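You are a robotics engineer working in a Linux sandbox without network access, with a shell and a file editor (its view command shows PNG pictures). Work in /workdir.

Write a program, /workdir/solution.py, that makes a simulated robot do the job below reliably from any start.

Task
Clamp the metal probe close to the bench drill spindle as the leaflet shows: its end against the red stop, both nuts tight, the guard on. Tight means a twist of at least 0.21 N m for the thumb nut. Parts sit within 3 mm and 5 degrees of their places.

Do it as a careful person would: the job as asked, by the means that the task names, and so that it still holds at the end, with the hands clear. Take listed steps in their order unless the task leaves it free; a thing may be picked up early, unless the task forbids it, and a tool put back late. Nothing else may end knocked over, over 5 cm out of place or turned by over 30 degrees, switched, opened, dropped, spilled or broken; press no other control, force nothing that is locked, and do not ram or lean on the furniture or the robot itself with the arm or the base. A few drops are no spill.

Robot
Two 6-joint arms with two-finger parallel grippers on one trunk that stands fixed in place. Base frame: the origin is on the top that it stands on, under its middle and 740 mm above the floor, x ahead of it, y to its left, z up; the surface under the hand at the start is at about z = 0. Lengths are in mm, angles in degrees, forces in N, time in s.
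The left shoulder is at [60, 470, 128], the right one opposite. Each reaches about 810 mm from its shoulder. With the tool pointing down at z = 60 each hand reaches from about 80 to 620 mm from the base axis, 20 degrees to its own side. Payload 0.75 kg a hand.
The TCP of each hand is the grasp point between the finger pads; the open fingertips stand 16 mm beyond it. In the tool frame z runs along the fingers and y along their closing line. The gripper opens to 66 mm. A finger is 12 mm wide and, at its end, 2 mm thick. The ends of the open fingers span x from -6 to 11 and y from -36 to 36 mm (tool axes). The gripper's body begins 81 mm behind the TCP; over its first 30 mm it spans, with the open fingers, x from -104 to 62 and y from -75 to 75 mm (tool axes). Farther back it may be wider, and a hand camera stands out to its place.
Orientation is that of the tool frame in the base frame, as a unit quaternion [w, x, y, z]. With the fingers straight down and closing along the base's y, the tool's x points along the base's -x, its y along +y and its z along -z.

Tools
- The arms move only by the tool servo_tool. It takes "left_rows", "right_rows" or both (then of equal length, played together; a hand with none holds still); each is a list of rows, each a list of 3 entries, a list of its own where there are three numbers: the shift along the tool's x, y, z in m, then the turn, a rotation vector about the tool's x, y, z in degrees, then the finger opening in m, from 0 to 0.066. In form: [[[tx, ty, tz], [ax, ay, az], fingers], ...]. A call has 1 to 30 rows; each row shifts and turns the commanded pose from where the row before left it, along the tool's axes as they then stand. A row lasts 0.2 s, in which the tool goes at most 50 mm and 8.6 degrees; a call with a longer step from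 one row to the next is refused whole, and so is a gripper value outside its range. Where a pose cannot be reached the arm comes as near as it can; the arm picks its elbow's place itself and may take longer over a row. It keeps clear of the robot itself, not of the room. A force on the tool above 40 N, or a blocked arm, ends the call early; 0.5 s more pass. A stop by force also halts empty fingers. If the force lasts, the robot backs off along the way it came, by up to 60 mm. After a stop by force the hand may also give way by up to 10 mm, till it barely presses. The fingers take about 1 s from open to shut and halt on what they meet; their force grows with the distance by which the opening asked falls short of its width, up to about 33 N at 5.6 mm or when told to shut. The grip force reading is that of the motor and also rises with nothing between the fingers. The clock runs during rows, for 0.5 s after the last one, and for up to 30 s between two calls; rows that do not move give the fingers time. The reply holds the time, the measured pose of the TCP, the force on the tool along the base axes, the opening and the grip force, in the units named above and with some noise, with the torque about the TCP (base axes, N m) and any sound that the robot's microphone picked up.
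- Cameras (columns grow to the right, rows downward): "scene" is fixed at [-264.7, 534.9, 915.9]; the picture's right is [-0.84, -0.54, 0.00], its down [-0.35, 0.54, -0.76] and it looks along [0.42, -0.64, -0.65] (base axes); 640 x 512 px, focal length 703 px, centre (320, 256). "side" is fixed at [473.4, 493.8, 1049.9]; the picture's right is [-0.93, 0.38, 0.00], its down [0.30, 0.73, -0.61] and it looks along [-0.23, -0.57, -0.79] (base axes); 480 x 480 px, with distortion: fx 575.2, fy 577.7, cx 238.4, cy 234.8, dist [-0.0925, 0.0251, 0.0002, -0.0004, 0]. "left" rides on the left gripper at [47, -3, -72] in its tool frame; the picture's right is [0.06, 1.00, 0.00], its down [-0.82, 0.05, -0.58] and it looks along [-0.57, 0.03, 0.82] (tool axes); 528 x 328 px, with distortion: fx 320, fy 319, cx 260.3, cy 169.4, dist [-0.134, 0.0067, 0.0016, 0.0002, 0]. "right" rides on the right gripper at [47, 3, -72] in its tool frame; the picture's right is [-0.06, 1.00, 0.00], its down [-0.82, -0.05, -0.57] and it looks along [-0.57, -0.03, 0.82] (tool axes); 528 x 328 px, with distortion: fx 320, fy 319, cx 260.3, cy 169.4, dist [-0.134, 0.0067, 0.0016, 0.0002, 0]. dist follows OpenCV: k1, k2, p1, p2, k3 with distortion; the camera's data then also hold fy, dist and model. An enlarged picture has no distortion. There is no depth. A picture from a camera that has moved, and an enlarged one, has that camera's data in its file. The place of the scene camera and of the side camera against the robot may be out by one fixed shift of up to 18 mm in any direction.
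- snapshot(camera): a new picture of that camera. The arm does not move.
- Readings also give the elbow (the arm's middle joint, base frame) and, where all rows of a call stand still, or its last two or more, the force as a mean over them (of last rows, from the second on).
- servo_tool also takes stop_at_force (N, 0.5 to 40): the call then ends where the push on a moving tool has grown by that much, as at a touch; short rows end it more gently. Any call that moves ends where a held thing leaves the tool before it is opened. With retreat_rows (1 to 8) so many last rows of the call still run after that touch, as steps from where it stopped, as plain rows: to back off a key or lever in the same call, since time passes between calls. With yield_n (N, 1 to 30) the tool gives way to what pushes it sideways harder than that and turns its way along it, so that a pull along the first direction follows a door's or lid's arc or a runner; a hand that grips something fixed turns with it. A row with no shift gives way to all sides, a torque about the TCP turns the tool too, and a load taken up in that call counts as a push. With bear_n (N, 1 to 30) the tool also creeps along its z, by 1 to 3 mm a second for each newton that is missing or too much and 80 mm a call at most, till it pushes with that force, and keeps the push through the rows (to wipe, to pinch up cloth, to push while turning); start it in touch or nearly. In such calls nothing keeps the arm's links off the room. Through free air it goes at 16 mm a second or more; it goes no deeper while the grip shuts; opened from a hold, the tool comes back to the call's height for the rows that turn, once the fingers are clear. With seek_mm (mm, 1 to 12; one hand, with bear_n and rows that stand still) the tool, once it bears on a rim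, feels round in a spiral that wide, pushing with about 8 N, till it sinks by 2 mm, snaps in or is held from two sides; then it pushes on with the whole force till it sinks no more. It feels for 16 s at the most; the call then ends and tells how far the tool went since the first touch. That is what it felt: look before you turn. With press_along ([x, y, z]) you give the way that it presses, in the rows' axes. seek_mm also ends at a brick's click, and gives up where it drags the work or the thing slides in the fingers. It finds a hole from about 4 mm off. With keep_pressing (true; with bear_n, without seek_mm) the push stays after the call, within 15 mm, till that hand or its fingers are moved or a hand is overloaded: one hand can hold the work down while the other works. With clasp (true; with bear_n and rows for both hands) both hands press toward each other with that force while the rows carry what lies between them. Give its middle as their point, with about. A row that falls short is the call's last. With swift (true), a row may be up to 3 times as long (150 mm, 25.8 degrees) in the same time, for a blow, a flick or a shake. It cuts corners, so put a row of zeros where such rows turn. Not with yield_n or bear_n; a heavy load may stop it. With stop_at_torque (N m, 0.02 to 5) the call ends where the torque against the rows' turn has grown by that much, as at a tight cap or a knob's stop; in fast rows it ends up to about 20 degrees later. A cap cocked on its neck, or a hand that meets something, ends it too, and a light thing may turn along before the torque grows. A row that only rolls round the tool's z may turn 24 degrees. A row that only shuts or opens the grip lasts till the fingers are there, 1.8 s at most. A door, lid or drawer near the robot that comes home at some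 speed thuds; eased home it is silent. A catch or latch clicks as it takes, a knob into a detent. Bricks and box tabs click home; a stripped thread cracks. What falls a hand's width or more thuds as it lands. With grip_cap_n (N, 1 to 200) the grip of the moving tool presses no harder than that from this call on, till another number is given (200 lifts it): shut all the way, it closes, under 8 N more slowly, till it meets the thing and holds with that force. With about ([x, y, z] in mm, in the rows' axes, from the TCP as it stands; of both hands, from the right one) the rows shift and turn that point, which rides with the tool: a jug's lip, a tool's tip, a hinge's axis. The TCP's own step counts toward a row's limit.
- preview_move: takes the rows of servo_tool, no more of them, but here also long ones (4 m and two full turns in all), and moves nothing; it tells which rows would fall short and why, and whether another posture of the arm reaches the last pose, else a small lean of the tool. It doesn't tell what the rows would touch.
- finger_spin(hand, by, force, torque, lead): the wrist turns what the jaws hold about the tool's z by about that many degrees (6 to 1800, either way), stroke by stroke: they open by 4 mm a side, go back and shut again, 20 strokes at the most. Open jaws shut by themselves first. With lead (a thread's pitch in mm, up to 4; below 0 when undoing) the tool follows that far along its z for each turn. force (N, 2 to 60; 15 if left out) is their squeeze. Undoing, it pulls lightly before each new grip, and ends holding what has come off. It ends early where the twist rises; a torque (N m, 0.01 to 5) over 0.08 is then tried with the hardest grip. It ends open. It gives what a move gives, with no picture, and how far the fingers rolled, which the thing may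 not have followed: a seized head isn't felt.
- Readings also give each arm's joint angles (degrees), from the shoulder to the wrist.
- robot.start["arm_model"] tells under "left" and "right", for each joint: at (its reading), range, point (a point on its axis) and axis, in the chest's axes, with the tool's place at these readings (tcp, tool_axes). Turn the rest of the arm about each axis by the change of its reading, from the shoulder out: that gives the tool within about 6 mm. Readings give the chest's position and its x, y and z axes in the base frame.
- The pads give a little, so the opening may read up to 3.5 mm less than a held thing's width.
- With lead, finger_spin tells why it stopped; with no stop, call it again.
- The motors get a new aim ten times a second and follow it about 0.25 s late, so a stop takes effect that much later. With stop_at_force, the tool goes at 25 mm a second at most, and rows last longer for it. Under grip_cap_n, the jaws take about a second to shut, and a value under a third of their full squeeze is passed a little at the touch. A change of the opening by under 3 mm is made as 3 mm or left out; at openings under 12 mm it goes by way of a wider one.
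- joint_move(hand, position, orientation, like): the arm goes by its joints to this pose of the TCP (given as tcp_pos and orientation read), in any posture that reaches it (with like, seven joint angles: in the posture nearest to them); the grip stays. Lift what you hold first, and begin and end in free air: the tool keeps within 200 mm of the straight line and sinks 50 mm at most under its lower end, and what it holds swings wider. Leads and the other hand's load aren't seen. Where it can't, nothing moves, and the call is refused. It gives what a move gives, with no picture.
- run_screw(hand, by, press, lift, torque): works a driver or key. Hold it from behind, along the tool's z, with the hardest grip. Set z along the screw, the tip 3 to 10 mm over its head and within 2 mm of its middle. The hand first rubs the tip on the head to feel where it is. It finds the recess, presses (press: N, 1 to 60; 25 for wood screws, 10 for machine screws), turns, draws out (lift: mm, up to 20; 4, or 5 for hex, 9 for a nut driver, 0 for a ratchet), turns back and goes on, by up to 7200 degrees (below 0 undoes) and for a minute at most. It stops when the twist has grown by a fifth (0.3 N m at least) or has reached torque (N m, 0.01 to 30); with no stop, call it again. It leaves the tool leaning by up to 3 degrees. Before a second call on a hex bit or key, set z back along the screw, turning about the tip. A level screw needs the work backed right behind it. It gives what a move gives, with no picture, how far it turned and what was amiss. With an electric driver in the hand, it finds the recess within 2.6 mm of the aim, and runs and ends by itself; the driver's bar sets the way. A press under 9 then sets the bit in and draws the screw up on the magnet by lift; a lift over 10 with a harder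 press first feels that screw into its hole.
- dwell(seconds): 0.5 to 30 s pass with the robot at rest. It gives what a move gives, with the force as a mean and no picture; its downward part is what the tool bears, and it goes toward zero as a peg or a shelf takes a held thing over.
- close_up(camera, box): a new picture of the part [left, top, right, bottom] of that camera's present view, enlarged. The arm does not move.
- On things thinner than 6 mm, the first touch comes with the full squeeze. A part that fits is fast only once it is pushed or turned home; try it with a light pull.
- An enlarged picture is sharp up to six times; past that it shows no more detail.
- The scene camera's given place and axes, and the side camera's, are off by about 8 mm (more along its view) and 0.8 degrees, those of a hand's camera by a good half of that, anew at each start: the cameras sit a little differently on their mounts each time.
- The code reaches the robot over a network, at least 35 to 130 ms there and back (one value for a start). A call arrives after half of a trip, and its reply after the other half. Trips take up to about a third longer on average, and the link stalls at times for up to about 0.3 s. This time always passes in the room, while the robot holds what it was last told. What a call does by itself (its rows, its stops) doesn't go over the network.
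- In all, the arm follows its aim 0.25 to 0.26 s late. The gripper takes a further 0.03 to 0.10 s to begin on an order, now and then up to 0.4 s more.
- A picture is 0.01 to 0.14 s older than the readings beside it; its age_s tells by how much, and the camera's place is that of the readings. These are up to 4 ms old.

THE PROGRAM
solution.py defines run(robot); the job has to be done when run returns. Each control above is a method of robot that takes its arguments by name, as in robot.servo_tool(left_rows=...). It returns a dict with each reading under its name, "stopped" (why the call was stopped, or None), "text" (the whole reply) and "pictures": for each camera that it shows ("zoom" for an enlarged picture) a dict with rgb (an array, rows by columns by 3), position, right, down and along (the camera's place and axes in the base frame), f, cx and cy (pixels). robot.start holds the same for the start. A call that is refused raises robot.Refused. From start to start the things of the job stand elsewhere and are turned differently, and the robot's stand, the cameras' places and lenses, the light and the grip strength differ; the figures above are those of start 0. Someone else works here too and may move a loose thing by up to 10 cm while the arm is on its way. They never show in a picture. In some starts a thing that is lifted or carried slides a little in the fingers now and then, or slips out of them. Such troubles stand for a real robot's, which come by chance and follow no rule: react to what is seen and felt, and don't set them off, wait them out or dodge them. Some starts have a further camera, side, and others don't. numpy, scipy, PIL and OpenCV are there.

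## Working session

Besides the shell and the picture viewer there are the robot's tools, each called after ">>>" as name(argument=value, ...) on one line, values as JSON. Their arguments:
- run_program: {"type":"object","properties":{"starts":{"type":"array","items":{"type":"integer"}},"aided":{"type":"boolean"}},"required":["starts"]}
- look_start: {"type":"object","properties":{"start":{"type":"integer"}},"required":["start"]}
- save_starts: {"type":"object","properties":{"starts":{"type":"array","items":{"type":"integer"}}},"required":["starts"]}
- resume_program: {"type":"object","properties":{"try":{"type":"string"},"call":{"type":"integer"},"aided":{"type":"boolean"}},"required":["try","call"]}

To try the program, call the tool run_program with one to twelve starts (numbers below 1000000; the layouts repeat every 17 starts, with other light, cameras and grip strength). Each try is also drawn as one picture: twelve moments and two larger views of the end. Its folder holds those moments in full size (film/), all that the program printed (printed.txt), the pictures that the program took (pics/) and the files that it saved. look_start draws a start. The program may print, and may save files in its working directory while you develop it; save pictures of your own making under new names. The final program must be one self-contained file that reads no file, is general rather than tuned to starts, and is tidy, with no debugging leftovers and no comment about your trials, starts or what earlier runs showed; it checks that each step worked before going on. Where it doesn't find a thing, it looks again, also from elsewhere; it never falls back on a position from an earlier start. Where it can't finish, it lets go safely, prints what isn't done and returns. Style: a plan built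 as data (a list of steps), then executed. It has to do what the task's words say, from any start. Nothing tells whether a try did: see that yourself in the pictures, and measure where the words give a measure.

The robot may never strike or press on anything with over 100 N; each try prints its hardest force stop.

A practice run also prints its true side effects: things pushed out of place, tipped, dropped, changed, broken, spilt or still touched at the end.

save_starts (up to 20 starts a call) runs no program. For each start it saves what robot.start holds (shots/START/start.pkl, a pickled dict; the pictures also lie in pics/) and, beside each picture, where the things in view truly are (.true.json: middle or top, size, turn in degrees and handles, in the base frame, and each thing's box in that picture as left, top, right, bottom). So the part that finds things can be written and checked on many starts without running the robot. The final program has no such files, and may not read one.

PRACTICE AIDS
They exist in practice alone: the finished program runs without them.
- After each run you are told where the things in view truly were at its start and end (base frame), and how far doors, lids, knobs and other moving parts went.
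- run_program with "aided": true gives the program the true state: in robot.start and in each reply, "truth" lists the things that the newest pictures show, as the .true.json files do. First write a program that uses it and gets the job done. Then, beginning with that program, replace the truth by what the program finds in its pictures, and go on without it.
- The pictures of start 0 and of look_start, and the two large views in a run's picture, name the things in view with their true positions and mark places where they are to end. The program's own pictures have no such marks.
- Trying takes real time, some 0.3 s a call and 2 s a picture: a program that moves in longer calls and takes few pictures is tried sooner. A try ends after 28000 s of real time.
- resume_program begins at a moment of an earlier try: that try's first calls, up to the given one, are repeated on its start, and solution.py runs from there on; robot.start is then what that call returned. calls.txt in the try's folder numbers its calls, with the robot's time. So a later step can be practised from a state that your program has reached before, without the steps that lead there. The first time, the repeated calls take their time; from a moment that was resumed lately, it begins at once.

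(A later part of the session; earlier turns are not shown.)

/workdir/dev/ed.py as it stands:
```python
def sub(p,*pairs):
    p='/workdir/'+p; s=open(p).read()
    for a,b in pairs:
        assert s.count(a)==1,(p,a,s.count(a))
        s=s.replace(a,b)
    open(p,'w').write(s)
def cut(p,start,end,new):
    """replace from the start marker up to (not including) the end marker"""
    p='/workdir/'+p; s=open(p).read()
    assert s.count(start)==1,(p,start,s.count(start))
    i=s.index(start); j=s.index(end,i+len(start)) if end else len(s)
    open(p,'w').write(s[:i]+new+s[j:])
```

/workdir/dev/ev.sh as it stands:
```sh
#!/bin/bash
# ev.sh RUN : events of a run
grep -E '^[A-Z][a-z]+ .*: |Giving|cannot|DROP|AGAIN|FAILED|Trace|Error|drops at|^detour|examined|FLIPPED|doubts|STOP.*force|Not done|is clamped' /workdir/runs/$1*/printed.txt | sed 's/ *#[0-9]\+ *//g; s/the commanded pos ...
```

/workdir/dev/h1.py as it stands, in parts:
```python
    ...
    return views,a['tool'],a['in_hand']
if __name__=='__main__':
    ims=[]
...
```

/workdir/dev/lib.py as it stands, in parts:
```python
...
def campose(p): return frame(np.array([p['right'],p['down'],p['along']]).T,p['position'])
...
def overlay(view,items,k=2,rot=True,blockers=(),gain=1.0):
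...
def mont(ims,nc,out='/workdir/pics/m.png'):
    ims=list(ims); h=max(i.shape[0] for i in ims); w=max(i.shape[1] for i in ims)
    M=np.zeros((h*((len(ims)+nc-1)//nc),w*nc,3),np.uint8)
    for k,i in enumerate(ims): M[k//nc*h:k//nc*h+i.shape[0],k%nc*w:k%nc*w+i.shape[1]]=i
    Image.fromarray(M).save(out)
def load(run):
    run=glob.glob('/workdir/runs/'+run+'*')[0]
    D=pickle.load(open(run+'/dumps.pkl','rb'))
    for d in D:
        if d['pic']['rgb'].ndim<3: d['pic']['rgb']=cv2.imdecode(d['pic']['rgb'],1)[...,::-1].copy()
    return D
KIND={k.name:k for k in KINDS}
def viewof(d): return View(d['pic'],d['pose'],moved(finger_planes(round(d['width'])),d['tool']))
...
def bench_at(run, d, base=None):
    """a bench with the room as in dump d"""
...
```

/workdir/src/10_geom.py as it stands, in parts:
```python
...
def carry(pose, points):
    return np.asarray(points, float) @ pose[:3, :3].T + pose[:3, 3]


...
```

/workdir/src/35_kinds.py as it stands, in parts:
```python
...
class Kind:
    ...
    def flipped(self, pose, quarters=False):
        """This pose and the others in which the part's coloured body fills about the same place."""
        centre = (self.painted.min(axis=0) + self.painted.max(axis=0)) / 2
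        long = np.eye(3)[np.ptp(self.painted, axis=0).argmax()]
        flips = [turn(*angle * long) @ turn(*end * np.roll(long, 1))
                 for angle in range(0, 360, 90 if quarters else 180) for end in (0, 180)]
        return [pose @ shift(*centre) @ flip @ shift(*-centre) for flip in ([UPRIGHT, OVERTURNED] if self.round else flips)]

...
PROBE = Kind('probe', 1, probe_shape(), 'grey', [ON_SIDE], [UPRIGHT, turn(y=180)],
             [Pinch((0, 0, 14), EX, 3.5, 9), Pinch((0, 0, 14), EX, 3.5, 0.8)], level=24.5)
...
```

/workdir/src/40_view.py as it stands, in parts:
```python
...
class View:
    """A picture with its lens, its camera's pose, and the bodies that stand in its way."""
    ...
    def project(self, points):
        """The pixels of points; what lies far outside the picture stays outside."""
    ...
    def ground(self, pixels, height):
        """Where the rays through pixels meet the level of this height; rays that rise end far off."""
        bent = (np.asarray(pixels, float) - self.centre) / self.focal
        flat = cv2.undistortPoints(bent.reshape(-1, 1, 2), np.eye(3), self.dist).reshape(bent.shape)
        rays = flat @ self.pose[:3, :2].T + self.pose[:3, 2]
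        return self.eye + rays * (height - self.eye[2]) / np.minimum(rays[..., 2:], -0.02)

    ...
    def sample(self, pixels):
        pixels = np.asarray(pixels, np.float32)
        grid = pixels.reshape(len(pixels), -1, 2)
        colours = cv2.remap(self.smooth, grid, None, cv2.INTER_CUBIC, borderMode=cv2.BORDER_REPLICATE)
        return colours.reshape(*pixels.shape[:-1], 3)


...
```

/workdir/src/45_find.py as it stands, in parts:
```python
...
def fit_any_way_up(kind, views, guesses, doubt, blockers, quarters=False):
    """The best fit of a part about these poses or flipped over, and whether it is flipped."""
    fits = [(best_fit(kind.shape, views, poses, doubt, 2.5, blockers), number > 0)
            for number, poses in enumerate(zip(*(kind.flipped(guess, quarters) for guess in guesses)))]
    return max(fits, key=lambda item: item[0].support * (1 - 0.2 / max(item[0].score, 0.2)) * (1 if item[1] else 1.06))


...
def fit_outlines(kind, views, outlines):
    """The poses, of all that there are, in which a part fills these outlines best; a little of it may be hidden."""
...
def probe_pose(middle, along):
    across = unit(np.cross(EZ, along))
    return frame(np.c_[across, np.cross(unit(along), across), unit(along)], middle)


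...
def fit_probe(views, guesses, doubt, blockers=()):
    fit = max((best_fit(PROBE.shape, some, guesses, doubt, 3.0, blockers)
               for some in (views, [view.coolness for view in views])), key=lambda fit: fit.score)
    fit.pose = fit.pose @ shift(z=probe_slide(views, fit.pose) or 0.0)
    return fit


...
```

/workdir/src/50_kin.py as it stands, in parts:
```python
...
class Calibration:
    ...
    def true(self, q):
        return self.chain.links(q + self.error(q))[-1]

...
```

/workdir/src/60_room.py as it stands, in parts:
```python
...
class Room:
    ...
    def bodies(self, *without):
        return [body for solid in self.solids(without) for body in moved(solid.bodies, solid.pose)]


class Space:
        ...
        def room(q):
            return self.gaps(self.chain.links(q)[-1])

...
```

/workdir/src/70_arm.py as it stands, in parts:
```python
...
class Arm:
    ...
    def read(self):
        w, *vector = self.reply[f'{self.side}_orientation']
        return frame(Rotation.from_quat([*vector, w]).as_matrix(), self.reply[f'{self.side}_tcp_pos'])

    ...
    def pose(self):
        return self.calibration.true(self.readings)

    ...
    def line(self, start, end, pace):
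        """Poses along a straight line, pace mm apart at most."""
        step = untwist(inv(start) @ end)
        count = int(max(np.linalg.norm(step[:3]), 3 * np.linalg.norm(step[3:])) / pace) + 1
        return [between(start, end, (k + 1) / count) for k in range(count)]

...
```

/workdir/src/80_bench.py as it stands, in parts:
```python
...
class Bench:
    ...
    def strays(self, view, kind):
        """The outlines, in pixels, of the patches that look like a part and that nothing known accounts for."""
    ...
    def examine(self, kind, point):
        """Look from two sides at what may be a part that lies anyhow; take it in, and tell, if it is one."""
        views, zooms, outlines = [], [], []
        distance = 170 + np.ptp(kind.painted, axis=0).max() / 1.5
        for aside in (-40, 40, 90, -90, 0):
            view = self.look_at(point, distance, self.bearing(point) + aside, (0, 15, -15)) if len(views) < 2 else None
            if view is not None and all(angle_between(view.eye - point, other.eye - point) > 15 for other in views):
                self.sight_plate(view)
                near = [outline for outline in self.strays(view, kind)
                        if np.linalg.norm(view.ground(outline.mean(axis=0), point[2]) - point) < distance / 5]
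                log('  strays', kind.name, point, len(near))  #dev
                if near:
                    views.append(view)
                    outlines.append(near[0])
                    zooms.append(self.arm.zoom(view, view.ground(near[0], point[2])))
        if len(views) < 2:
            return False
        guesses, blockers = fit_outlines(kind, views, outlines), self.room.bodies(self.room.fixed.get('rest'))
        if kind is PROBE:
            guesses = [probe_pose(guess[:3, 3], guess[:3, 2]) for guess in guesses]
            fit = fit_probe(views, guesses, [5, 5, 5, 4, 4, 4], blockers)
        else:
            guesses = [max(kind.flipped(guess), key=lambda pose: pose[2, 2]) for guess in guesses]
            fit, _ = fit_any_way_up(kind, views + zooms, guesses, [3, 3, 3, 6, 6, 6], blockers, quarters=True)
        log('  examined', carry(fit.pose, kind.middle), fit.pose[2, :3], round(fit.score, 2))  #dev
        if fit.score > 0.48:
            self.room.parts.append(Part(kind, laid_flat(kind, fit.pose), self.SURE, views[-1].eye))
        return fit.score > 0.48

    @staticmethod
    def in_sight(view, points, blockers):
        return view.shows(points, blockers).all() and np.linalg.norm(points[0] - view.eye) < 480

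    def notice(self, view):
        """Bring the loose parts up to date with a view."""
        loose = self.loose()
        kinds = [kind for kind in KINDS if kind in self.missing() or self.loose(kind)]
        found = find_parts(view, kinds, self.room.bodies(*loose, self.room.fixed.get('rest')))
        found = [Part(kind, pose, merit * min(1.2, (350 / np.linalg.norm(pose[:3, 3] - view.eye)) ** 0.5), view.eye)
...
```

View /workdir/pics/m.png

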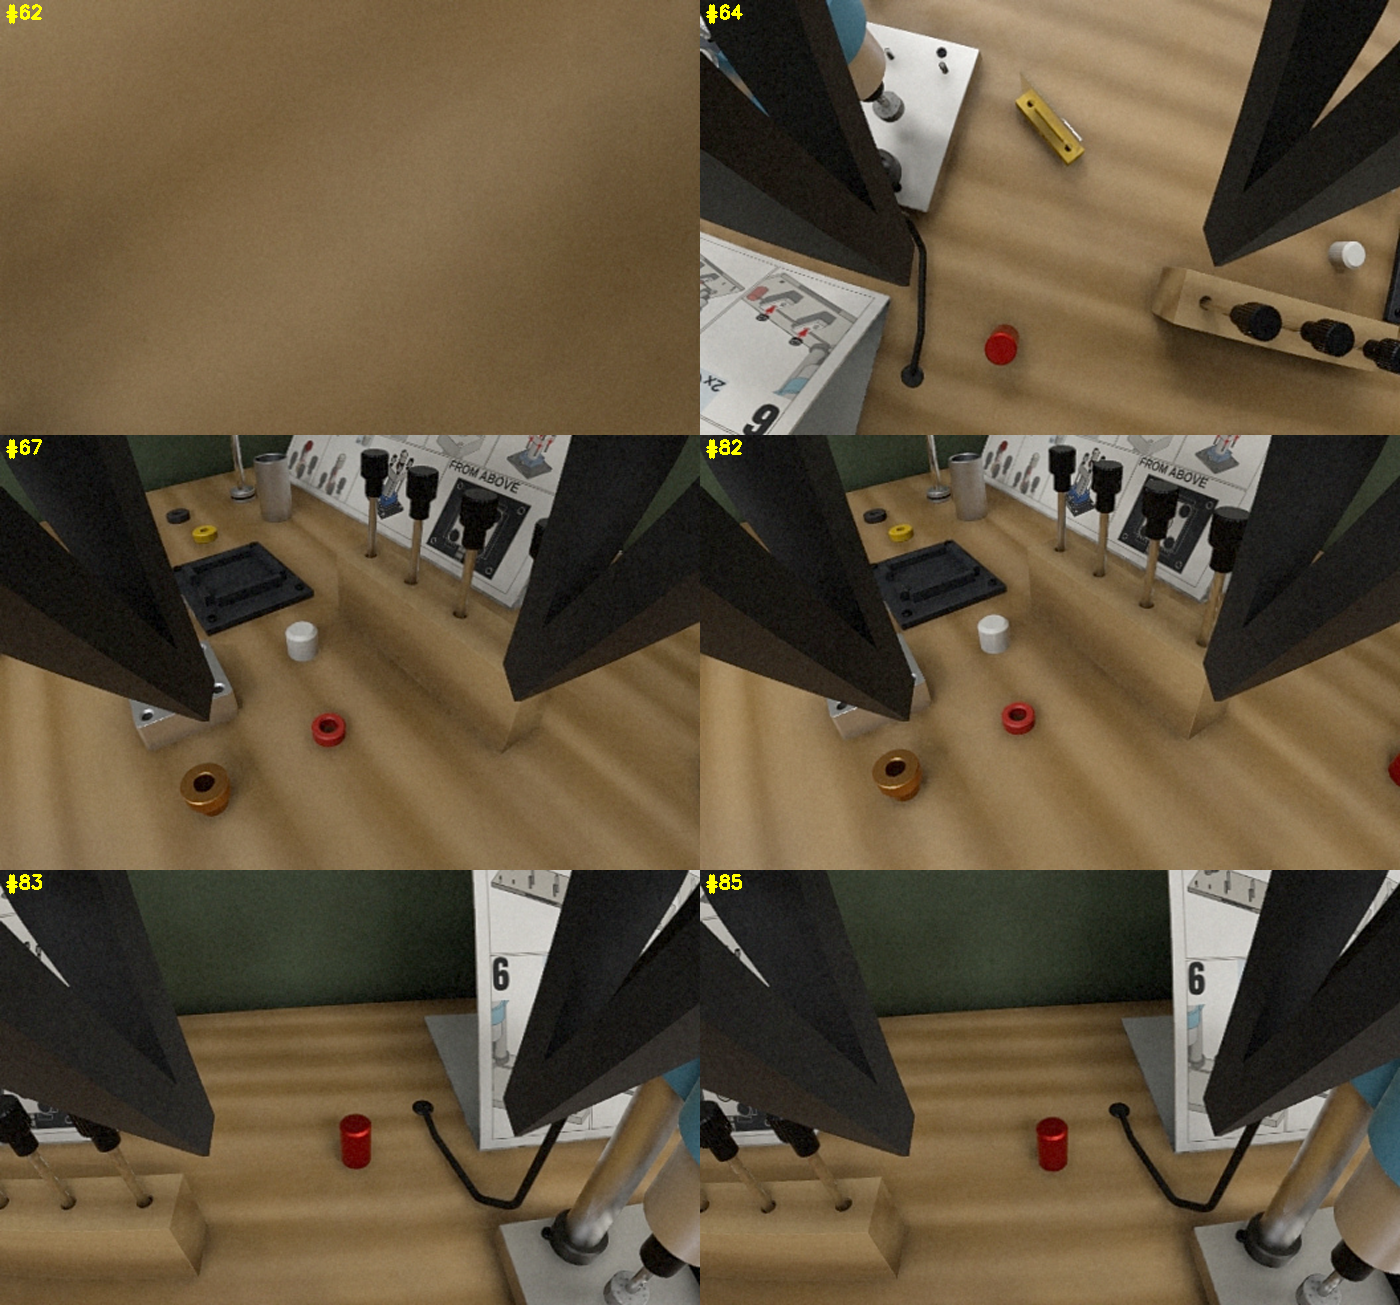

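```bash
cd /workdir; cat dev/lf.py | head -60; python3 - <<'E'
import json
d=json.load(open('/workdir/dev/leaflets.json'))
print(d if len(str(d))<3000 else str(d)[:3000])
E
ls shots | head -30; ls shots/2 shots/2/pics; grep -h "^leaflet\| leaflet" runs/01[45]_*/printed.txt | cut -c1-120
```

```text
exec(open('/workdir/dev/lib.py').read())
out={}; ims=[]
for s in range(17):
    st=pickle.load(open(f'/workdir/shots/{s}/start.pkl','rb'))
    vs=[View(st['pictures'][c],campose(st['pictures'][c])) for c in ('side','scene')]
    v=vs[0]
    xs,ys=np.arange(0,700,2.),np.arange(-700,300,2.)
    P=np.stack([*np.meshgrid(xs,ys,indexing='ij'),np.zeros((len(xs),len(ys)))],-1)
    im=np.clip(v.sample(v.project(P)),0,255).astype(np.uint8)[::-1,::-1].copy()
    for x in (400,450,500): cv2.line(im,(0,349-x//2),(20,349-x//2),(255,0,0))
    # foot line: first x where grey begins, per y
    g=v.colours['grey']; px=np.clip(v.project(P).round().astype(int),0,v.size-1); G=g[px[...,1],px[...,0]]
    pts=[]
    for j,y in enumerate(ys):
        run=np.convolve(G[:,j],np.ones(12),'valid')>=11; run[:int(398/2)]=False
        if run.any() and -500<y<-130: pts.append((y,xs[run.argmax()]))
    pts=np.array(pts); A=np.c_[pts[:,0]+312,np.ones(len(pts))]; k=np.ones(len(pts),bool)
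    for t in (30,10,5,4):
        c=np.linalg.lstsq(A[k],pts[k,1],rcond=None)[0]; k=np.abs(A@c-pts[:,1])<t
        if k.sum()<10:k[:]=True
    print(s,c.round(2),k.sum()); out[s]=(float(c[1]),-312.,float(-np.degrees(np.arctan(c[0]))))
    cv2.line(im,(int(499-(-500+700)/2),int(349-(c[0]*-188+c[1])/2)),(int(499-(-130+700)/2),int(349-(c[0]*182+c[1])/2)),(0,255,0))
    cv2.putText(im,str(s),(5,20),0,.7,(255,255,0),2); ims.append(im[:300,100:])
json.dump(out,open('/workdir/dev/leaflets.json','w'))
mont(ims,4)
{'0': [479.0706305022055, -312.0, 0.3118009271555432], '1': [425.40718950848975, -312.0, -4.724314719248101], '2': [450.76280516874664, -312.0, 0.3681547217998696], '3': [450, -312, 2], '4': [469.3495902411463, -312.0, -1.418855417388517], '5': [470.2893691943418, -312.0, 1.1407093066219367], '6': [478.01930844161785, -312.0, 1.9508332084893596], '7': [462.08001705434407, -312.0, 2.788140941887749], '8': [479.16393407436635, -312.0, -0.2034416925747502], '9': [470.94677463226816, -312.0, 4.6521274077489805], '10': [493, -312, 0], '11': [468, -312, -1], '12': [400, -312, -3], '13': [492, -312, 2], '14': [446.1944385583015, -312.0, 8.065617569185214], '15': [432.80650321973997, -312.0, 8.029194880489017], '16': [457.6413110901349, -312.0, 3.524506779747149]}
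0
1
10
11
12
13
14
15
16
2
3
4
5
6
7
8
9
shots/2:
pics
start.pkl

shots/2/pics:
000_left.json
000_left.png
000_left.true.json
000_right.json
000_right.png
000_right.true.json
000_scene.json
000_scene.png
000_scene.true.json
000_side.json
000_side.png
000_side.true.json
leaflet [ 481.08 -296.34   -0.      0.      0.      0.  ]
leaflet [ 461.55 -214.93   -0.      0.      0.      1.  ]
leaflet [ 479.45 -297.56   -0.      0.      0.     -2.  ]
leaflet [ 476.06 -245.89    0.      0.      0.      2.  ]
leaflet [ 480.58 -292.38   -0.      0.      0.      1.  ]
leaflet [ 471.75 -301.6     0.      0.      0.      2.  ]
leaflet [ 465.08 -279.62   -0.      0.      0.     -2.  ]
leaflet [ 459.37 -286.32   -0.      0.      0.     -2.  ]
leaflet [ 420.94 -273.42    0.      0.      0.     -2.  ]
leaflet [ 469.62 -267.95    0.      0.      0.      2.  ]
leaflet [ 439.23 -224.54   -0.      0.      0.      7.  ]
leaflet [ 437.95 -213.06    0.      0.      0.      4.  ]
leaflet [ 480.68 -300.82   -0.      0.      0.      0.  ]
leaflet [ 460.54 -206.25   -0.      0.      0.      1.  ]
leaflet [ 475.45 -222.45   -0.      0.      0.      2.  ]
leaflet [ 470.73 -304.76   -0.      0.      0.      2.  ]
leaflet [ 474.5  -229.29   -0.      0.      0.      4.  ]
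leaflet [ 459.52 -294.28    0.      0.      0.     -2.  ]
```

```bash
cd /workdir; cat > dev/lf2.py <<'E'
exec(open('/workdir/dev/lib.py').read())
ims=[]
for s in range(17):
    st=pickle.load(open(f'/workdir/shots/{s}/start.pkl','rb'))
    c='scene'
    v=View(st['pictures'][c],campose(st['pictures'][c]))
    xs,ys=np.arange(100,700,2.),np.arange(-700,300,2.)
    P=np.stack([*np.meshgrid(xs,ys,indexing='ij'),np.zeros((len(xs),len(ys)))],-1)
    im=np.clip(v.sample(v.project(P)),0,255).astype(np.uint8)[::-1,::-1].copy()
    for y in (-500,-100,0,100): cv2.line(im,(499-(y+700)//2,60),(499-(y+700)//2,75),(255,0,0))
    cv2.putText(im,str(s),(5,20),0,.7,(255,255,0),2); ims.append(im[:250,20:480])
mont(ims,3)
E
python3 dev/lf2.py; python3 - <<'E'
import json
for s in range(17):
    t=json.load(open(f'/workdir/shots/{s}/pics/000_scene.true.json'))
    t=t if isinstance(t,list) else t.get('things',t)
    if s==0: print([x['name'] for x in t])
    print(s,[(x['name'][:12],x['centre']) for x in t if 'leaf' in x['name'] or 'drill' in x['name']], 'max y own', sorted([(x['centre'][1],x['name'][:9]) for x in t if -60<x['centre'][1]<190 and 'leaf' not in x['name']]))
E
```

```text
['probe cradle', 'strap clamp', 'clamp collar', 'probe cradle', 'strap clamp', 'clamp collar', 'end stop', 'spark guard', 'short metal probe', 'thumb nut', 'thumb nut', 'cylinder barrel', 'rear head', 'return spring', 'knurled bolt', 'piston']
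0 [] max y own [(-47.0, 'probe cra'), (-2.0, 'end stop'), (17.0, 'spark gua'), (88.0, 'probe cra')]
1 [('leaflet', [524.0, -312.0, 133.0])] max y own [(-56.0, 'probe cra'), (-28.0, 'end stop'), (5.0, 'spark gua'), (36.0, 'probe cra')]
2 [] max y own [(-29.0, 'end stop'), (-7.0, 'spark gua'), (83.0, 'probe cra')]
3 [] max y own [(-33.0, 'end stop'), (-23.0, 'probe cra'), (4.0, 'spark gua'), (76.0, 'probe cra')]
4 [] max y own [(-12.0, 'end stop'), (-9.0, 'probe cra'), (-9.0, 'spark gua')]
5 [] max y own [(-26.0, 'end stop'), (8.0, 'spark gua'), (51.0, 'probe cra')]
6 [] max y own [(13.0, 'spark gua'), (24.0, 'end stop'), (56.0, 'probe cra')]
7 [] max y own [(-56.0, 'probe cra'), (-27.0, 'end stop'), (18.0, 'spark gua'), (49.0, 'probe cra')]
8 [] max y own [(-2.0, 'spark gua'), (10.0, 'probe cra'), (15.0, 'end stop'), (65.0, 'probe cra')]
9 [] max y own [(-36.0, 'end stop'), (15.0, 'spark gua'), (92.0, 'probe cra')]
10 [] max y own [(-50.0, 'probe cra'), (-23.0, 'end stop'), (7.0, 'spark gua'), (23.0, 'probe cra')]
11 [] max y own [(-38.0, 'probe cra'), (-15.0, 'end stop'), (-5.0, 'spark gua'), (63.0, 'probe cra')]
12 [] max y own [(-50.0, 'end stop'), (9.0, 'spark gua'), (64.0, 'probe cra')]
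13 [] max y own [(-33.0, 'probe cra'), (-16.0, 'end stop'), (28.0, 'spark gua'), (31.0, 'probe cra')]
14 [] max y own [(-33.0, 'probe cra'), (-11.0, 'end stop'), (17.0, 'spark gua')]
15 [] max y own [(-4.0, 'end stop'), (15.0, 'spark gua'), (51.0, 'probe cra')]
16 [] max y own [(-8.0, 'spark gua'), (12.0, 'probe cra')]
```

View /workdir/pics/m.png

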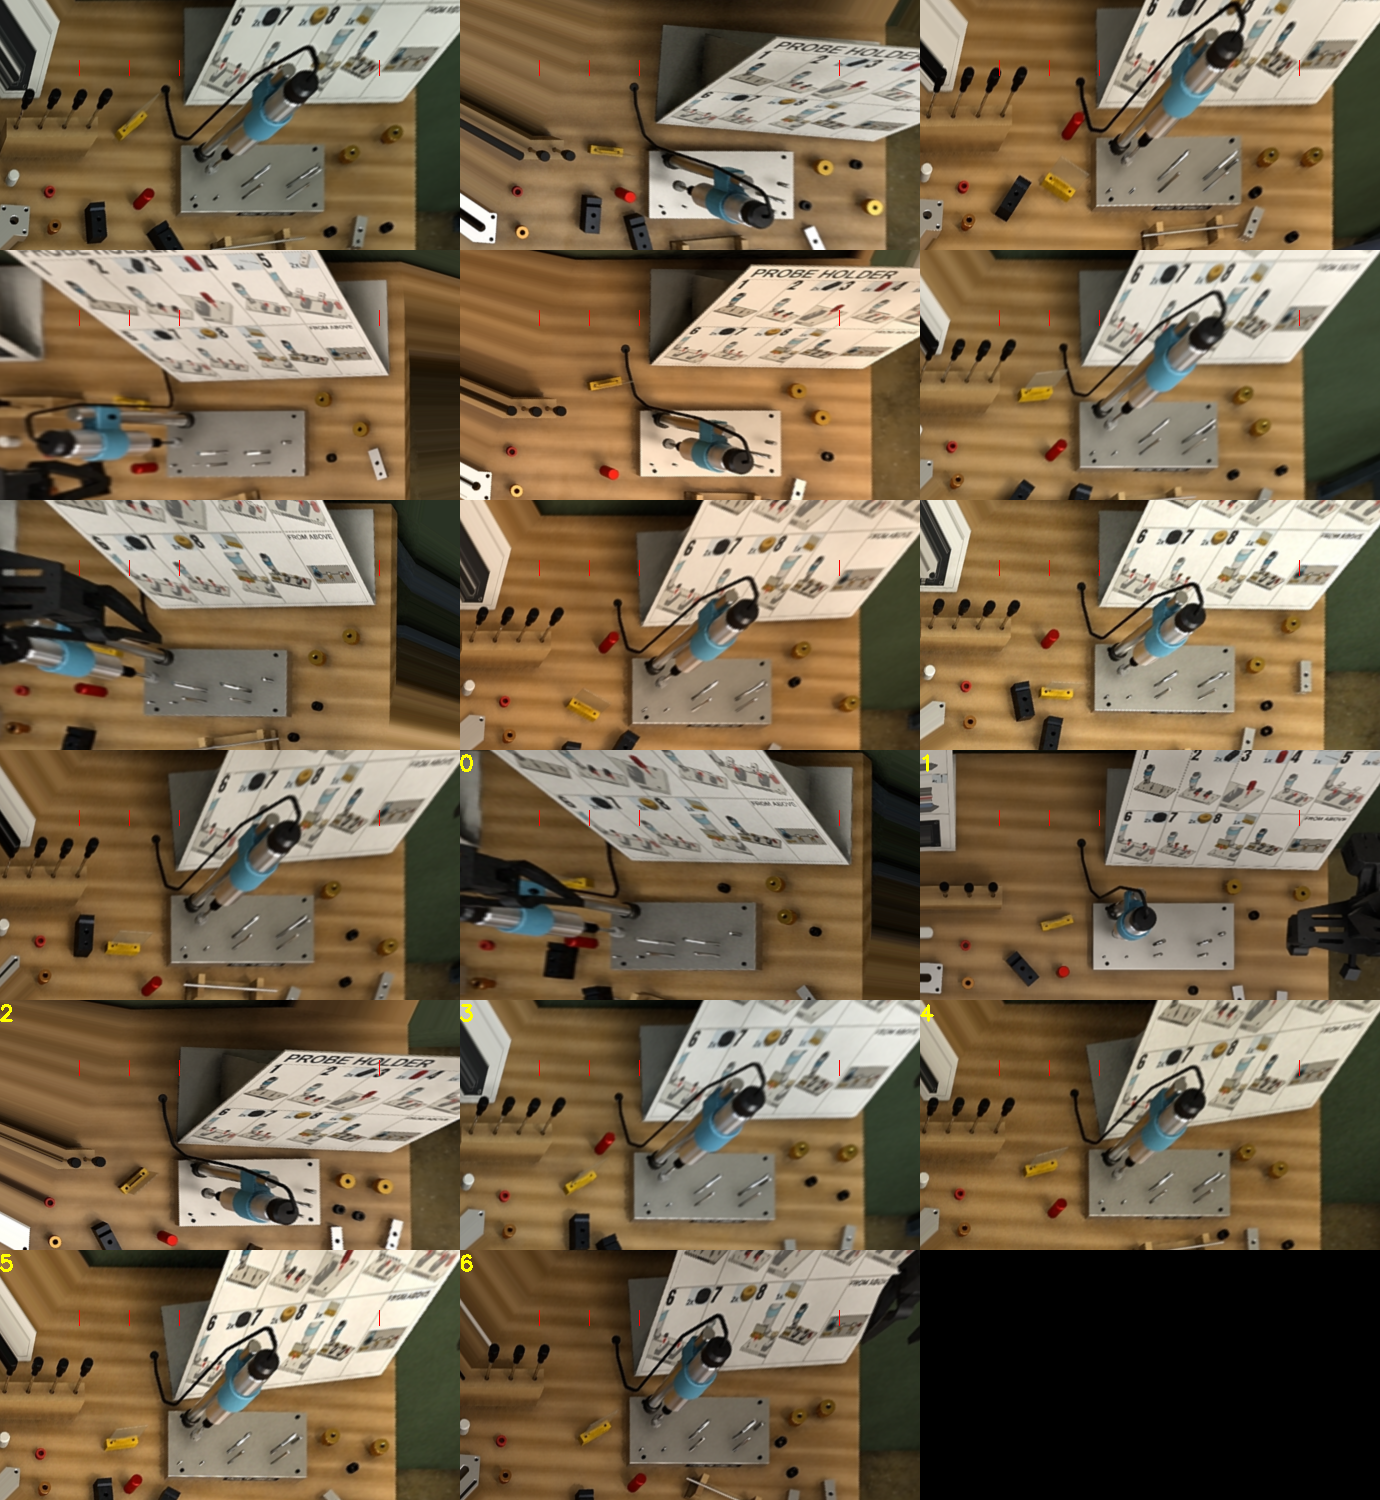

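```bash
cd /workdir; W=200 dev/ev.sh 015_start102 | head -70; grep -n "examined" runs/015_start102/printed.txt | cut -c1-120 | head -20
```

```text
drops at {0, 4, 5, 9, 13}
examined [233.27   6.53  11.06] [0.01 0.   1.  ] 0.71
AGAIN cradle [([249.0, 85.0, 11.0], [0.01, 0.0, 1.0]), ([233.0, 7.0, 12.0], [0.0, 0.0, 1.0])] TRUE [([244.0, 88.0, 12.0], 0), ([229.0, 9.0, 12.0], 0)]
Fit the cradle by the drill: the cradle is not where it was
DROPPED cradle [193.92 -51.6  107.52]
Fit the cradle by the drill: the cradle slipped out of the fingers
examined [219.89 -20.53  11.44] [-0.   -0.01  1.  ] 0.7
AGAIN cradle [([249.0, 85.0, 11.0], [0.01, 0.0, 1.0]), ([220.0, -21.0, 12.0], [-0.0, -0.0, 1.0])] TRUE [([244.0, 88.0, 12.0], 0), ([216.0, -18.0, 12.0], 0)]
detour [ 224.29 -426.09    4.99] (20, 0.0, 0, 0.0) 20 [ 322.37 -480.      1.04    0.      1.9     0.  ]
DROPPED strap [ 319.31 -479.63   31.14]
Fit the strap by the drill: the strap slipped out of the fingers
examined [ 321.52 -479.93    5.27] [-0.03  0.    1.  ] 0.73
AGAIN strap [([145.0, -352.0, 4.0], [-0.03, 0.03, 1.0]), ([322.0, -480.0, 5.0], [-0.03, 0.0, 1.0])] TRUE [([144.0, -351.0, 5.0], 2), ([322.0, -476.0, 5.0], 2)]
detour [ 144.61 -352.1     4.19] (25, 6.0, 0.0, 0.0) 25 [ 122.05 -101.18    1.04    0.5     1.86  -30.  ]
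Fit the strap by the end stop: the strap lies otherwise than it seemed to
examined [ 144.36 -353.76    4.94] [-0.02 -0.01  1.  ] 0.69
AGAIN strap [([144.0, -354.0, 5.0], [-0.03, -0.0, 1.0])] TRUE [([144.0, -351.0, 5.0], 2), ([309.0, -195.0, 46.0], 0)]
Fit the strap by the end stop: there is no way to hold the strap
detour [ 144.36 -353.76    5.12] (-35, 0.0, 36, 0.0) -35 [122.05 -98.82   1.04  -0.5    1.86  30.  ]
DROPPED strap [ 156.42 -305.65   58.31]
Fit the strap by the end stop: the strap slipped out of the fingers
examined [ 148.64 -348.15    5.02] [-0.02  0.    1.  ] 0.71
AGAIN strap [([149.0, -348.0, 5.0], [-0.03, -0.0, 1.0])] TRUE [([148.0, -346.0, 5.0], 2), ([309.0, -195.0, 46.0], 0)]
DROPPED thumb nut [ 312.17 -285.93  113.87]
Put on the thumb nut by the end stop: the thumb nut slipped out of the fingers
examined [ 375.19 -317.58   21.  ] [-0.25 -0.83  0.5 ] 0.42
examined [ 374.15 -319.44   25.17] [-0.68 -0.02 -0.73] 0.37
examined [ 374.36 -317.96   24.39] [-0.56  0.39 -0.73] 0.37
examined [ 374.35 -318.11   25.07] [-0.51  0.49 -0.71] 0.37
examined [243.37 170.65   8.94] [ 0.77 -0.62 -0.14] 0.29
examined [ 373.83 -317.17   25.23] [-0.69  0.03 -0.73] 0.36
examined [242.28 168.16   8.43] [1.   0.01 0.08] 0.26
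examined [ 374.56 -318.18   24.57] [-0.47 -0.5  -0.72] 0.37
examined [238.67 166.92   9.69] [ 0.28 -0.27  0.92] 0.29
AGAIN thumb nut [] TRUE [([311.0, -195.0, 78.0], 0), ([371.0, -314.0, 26.0], 180)]
examined [ 374.17 -318.54   25.06] [ 0.15  0.67 -0.72] 0.36
examined [241.98 171.34   7.21] [-0.63  0.12  0.77] 0.28
examined [ 375.13 -318.63   21.06] [ 0.65 -0.52  0.55] 0.42
examined [243.23 170.9    8.98] [ 0.27 -0.95 -0.14] 0.29
examined [ 374.4  -319.22   25.1 ] [ 0.    0.68 -0.73] 0.36
examined [243.27 170.94   9.2 ] [-0.46  0.88 -0.14] 0.29
Put on the thumb nut by the end stop: no thumb nut is to be seen
examined [ 374.28 -318.99   25.15] [ 0.29  0.62 -0.73] 0.36
examined [243.44 166.93   9.4 ] [-0.01  0.99 -0.11] 0.29
examined [ 374.41 -319.37   25.1 ] [ 0.66  0.3  -0.69] 0.36
examined [240.87 171.21   9.21] [-0.02 -0.99 -0.16] 0.27
examined [ 369.78 -318.97   23.88] [ 0.71  0.44 -0.55] 0.36
examined [242.67 167.65   8.51] [ 0.09 -1.    0.03] 0.27
Put on the thumb nut by the end stop: no thumb nut is to be seen
examined [ 374.47 -319.51   24.67] [ 0.62  0.27 -0.73] 0.37
examined [243.72 170.32   8.74] [ 0.86  0.48 -0.16] 0.27
examined [ 373.69 -318.83   25.77] [-0.49  0.33 -0.81] 0.37
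examined [242.78 168.68   7.15] [ 0.87 -0.5  -0.01] 0.26
examined [ 374.44 -319.15   24.73] [-0.66  0.19 -0.73] 0.37
examined [242.73 172.02   5.78] [-0.4  -0.55  0.73] 0.29
Put on the thumb nut by the end stop: no thumb nut is to be seen
examined [ 374.24 -318.87   25.48] [ 0.51  0.47 -0.72] 0.36
examined [239.12 166.91   9.29] [0.32 0.24 0.92] 0.28
examined [ 374.27 -319.77   24.96] [-0.59 -0.36 -0.72] 0.36
examined [242.34 174.1    8.49] [-0.02 -0.12 -0.99] 0.26
examined [ 371.14 -319.29   19.99] [0.21 0.51 0.83] 0.4
examined [242.77 167.65   8.71] [-0.49 -0.87 -0.08] 0.26
Put on the thumb nut by the end stop: no thumb nut is to be seen
examined [ 374.5  -319.43   25.03] [-0.7   0.06 -0.71] 0.35
examined [243.85 166.08   9.5 ] [ 0.36 -0.12  0.92] 0.31
examined [ 375.31 -318.72   21.05] [ 0.35 -0.76  0.55] 0.42
examined [ 375.06 -320.01   21.89] [-0.42 -0.29 -0.86] 0.37
examined [243.46 167.34   8.98] [ 0.88 -0.46 -0.14] 0.29
Put on the thumb nut by the end stop: no thumb nut is to be seen
FAILED Put on the thumb nut by the end stop no thumb nut is to be seen
35:      #24   examined [233.27   6.53  11.06] [0.01 0.   1.  ] 0.71
57:      #35   examined [219.89 -20.53  11.44] [-0.   -0.01  1.  ] 0.7
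167:      #96   examined [ 321.52 -479.93    5.27] [-0.03  0.    1.  ] 0.73
203:      #115   examined [ 144.36 -353.76    4.94] [-0.02 -0.01  1.  ] 0.69
222:      #126   examined [ 148.64 -348.15    5.02] [-0.02  0.    1.  ] 0.71
322:      #191   examined [ 375.19 -317.58   21.  ] [-0.25 -0.83  0.5 ] 0.42
331:      #197   examined [ 374.15 -319.44   25.17] [-0.68 -0.02 -0.73] 0.37
342:      #204   examined [ 374.36 -317.96   24.39] [-0.56  0.39 -0.73] 0.37
353:      #211   examined [ 374.35 -318.11   25.07] [-0.51  0.49 -0.71] 0.37
366:      #219   examined [243.37 170.65   8.94] [ 0.77 -0.62 -0.14] 0.29
403:      #239   examined [ 373.83 -317.17   25.23] [-0.69  0.03 -0.73] 0.36
445:      #261   examined [242.28 168.16   8.43] [1.   0.01 0.08] 0.26
452:      #266   examined [ 374.56 -318.18   24.57] [-0.47 -0.5  -0.72] 0.37
494:      #287   examined [238.67 166.92   9.69] [ 0.28 -0.27  0.92] 0.29
509:      #295   examined [ 374.17 -318.54   25.06] [ 0.15  0.67 -0.72] 0.36
518:      #301   examined [241.98 171.34   7.21] [-0.63  0.12  0.77] 0.28
563:      #325   examined [ 375.13 -318.63   21.06] [ 0.65 -0.52  0.55] 0.42
599:      #344   examined [243.23 170.9    8.98] [ 0.27 -0.95 -0.14] 0.29
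615:      #353   examined [ 374.4  -319.22   25.1 ] [ 0.    0.68 -0.73] 0.36
650:      #372   examined [243.27 170.94   9.2 ] [-0.46  0.88 -0.14] 0.29
```

```bash
cd /workdir; cat > dev/xv.py <<'E'
"""xv.py RUN N KIND : replay the examine that ended with dump N"""
exec(open('/workdir/dev/lib.py').read())
def raw(run):
    return pickle.load(open(glob.glob('/workdir/runs/'+run+'*')[0]+'/dumps.pkl','rb'))
def dec(d):
    if d['pic']['rgb'].ndim<3: d['pic']['rgb']=cv2.imdecode(d['pic']['rgb'],1)[...,::-1].copy()
    return d
def pairs(D,n):
    out=[]; i=n
    while len(out)<2:
        if 'dist' not in D[i]['pic'] or not np.any(D[i]['pic']['dist']): out.append((i-1,i))
        i-=1
    return out[::-1]
def replay(run,D,n,kind,point,show=True):
    ps=pairs(D,n); b=bench_at(run,D[n])
    views=[viewof(dec(D[i])) for i,_ in ps]; zooms=[viewof(dec(D[j])) for _,j in ps]
    outlines=[min(b.strays(v,kind),key=lambda o:np.linalg.norm(v.ground(o.mean(0),16)-point)) for v in views]
    fit=b.fit_stray(kind,views,zooms,outlines)
    print(run,n,kind.name,carry(fit.pose,kind.middle),fit.pose[2,:3],round(fit.score,2))
    ims=[]
    for v,z,o in zip(views,zooms,outlines):
        k=500/z.size[0]; im=overlay(z,[(kind.shape,fit.pose)],k=k,rot=False,gain=1.3).copy()
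        cv2.polylines(im,[np.int32(z.project(v.ground(o,16))*k)],True,(0,255,255),1); ims.append(im[::-1,::-1])
    return ims
if __name__=='__main__':
    ims=[]
    D=None
    for a in sys.argv[1:]:
        if a.startswith('0'): run=a; D=None; D=raw(run); continue
        n,k,x,y=a.split(','); ims+=replay(run,D,int(n),KIND[k.replace('_',' ')],np.array([float(x),float(y),16]))
    mont(ims,4 if len(ims)>4 else 2)
E
cat > /tmp/e.py <<'E'
exec(open('/workdir/dev/ed.py').read())
sub('src/80_bench.py',("""        guesses, blockers = fit_outlines(kind, views, outlines), self.room.bodies(self.room.fixed.get('rest'))
        if kind is PROBE:
            guesses = [probe_pose(guess[:3, 3], guess[:3, 2]) for guess in guesses]
            fit = fit_probe(views, guesses, [5, 5, 5, 4, 4, 4], blockers)
        else:
            guesses = [max(kind.flipped(guess), key=lambda pose: pose[2, 2]) for guess in guesses]
            fit, _ = fit_any_way_up(kind, views + zooms, guesses, [3, 3, 3, 6, 6, 6], blockers, quarters=True)
""","""        fit = self.fit_stray(kind, views, zooms, outlines)
"""),("""    @staticmethod
    def in_sight(""","""    def fit_stray(self, kind, views, zooms, outlines):
        guesses, blockers = fit_outlines(kind, views, outlines), self.room.bodies(self.room.fixed.get('rest'))
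        if kind is PROBE:
            return fit_probe(views, [probe_pose(guess[:3, 3], guess[:3, 2]) for guess in guesses], [5, 5, 5, 4, 4, 4], blockers)
        guesses = [max(kind.flipped(guess), key=lambda pose: pose[2, 2]) for guess in guesses]
        return fit_any_way_up(kind, views + zooms, guesses, [3, 3, 3, 6, 6, 6], blockers, quarters=True)[0]

    @staticmethod
    def in_sight("""))
E
python3 /tmp/e.py; grep -n "examined" runs/015_start104/printed.txt | cut -c1-120 | awk 'NR<4 || /\[ ?3[0-9][0-9].* -[123][0-9][0-9]/' | head; grep -n "examined" runs/015_start102/printed.txt | tail -22 | cut -c1-120;  python3 dev/xv.py 015_start102 191,thumb_nut,372,-316 197,thumb_nut,372,-316 204,thumb_nut,372,-316
```

```text
81:      #48   examined [229.34  63.45  13.12] [0.01 0.   1.  ] 0.66
1102:      #636   examined [ 346.05 -340.89   29.13] [-0.21  0.8   0.57] 0.37
1154:      #663   examined [ 345.79 -340.74   29.62] [-0.81  0.23  0.54] 0.37
1163:      #669   examined [ 344.73 -340.43   27.67] [-0.8  -0.14  0.58] 0.41
1192:      #686   examined [ 345.99 -341.01   29.63] [-0.18  0.81  0.56] 0.37
1287:      #736   examined [ 347.33 -341.84   21.64] [0.03 0.01 1.  ] 0.63
1307:      #716   examined [243.46 167.34   8.98] [ 0.88 -0.46 -0.14] 0.29
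1356:      #741   examined [229.3  166.02  40.91] [ 0.32 -0.69  0.65] 0.19
1375:      #751   examined [258.5  163.79  33.61] [-0.57 -0.76  0.32] 0.23
1384:      #756   examined [248.82 160.3   44.46] [-0.19 -0.69  0.7 ] 0.17
1411:      #783   examined [242.7  173.31  43.01] [-0.04  0.66  0.75] 0.2
1425:      #791   examined [ 357.11 -306.27   33.98] [-0.4   0.91  0.03] 0.26
1475:      #820   examined [224.3  150.66  26.65] [ 0.76 -0.64  0.04] 0.2
1486:      #826   examined [ 364.01 -292.75   27.21] [ 0.53 -0.84 -0.12] 0.25
1530:      #858   examined [223.48 154.28  25.84] [-0.73  0.69  0.04] 0.19
1547:      #867   examined [ 352.36 -300.63   27.13] [-0.33  0.92 -0.2 ] 0.28
1577:      #897   examined [262.07 157.9   20.93] [ 0.69  0.64 -0.33] 0.21
1597:      #911   examined [264.08 147.78  18.89] [-0.61 -0.65 -0.45] 0.21
1623:      #934   examined [ 374.07 -295.74   36.99] [-0.34  0.92  0.17] 0.26
1631:      #939   examined [239.95 175.72  42.52] [ 0.09 -0.68  0.73] 0.19
1659:      #966   examined [234.03 165.15  47.19] [-0.18  0.7   0.69] 0.2
1687:      #994   examined [245.05 157.37  50.08] [-0.21 -0.69  0.69] 0.19
1702:      #1007   examined [246.9  159.61  46.32] [0.25 0.7  0.67] 0.19
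1726:      #1020   examined [ 369.68 -336.13   32.33] [-0.47 -0.88 -0.09] 0.28
1752:      #1047   examined [248.46 164.13  43.02] [-0.09 -0.71  0.7 ] 0.18
1783:      #1081   examined [222.36 157.96  22.61] [-0.67  0.74 -0.05] 0.18
1798:      #1094   examined [240.4  173.62  45.  ] [ 0.09 -0.69  0.72] 0.19
1823:      #1107   examined [ 355.82 -305.15   35.16] [ 0.43 -0.9   0.08] 0.26
015_start102 191 thumb nut [ 372.39 -318.48   25.45] [-0.    0.01 -1.  ] 0.49
015_start102 197 thumb nut [ 374.35 -318.64   25.08] [ 0.69 -0.09 -0.72] 0.36
015_start102 204 thumb nut [ 374.48 -319.09   24.4 ] [ 0.06  0.68 -0.73] 0.37
```

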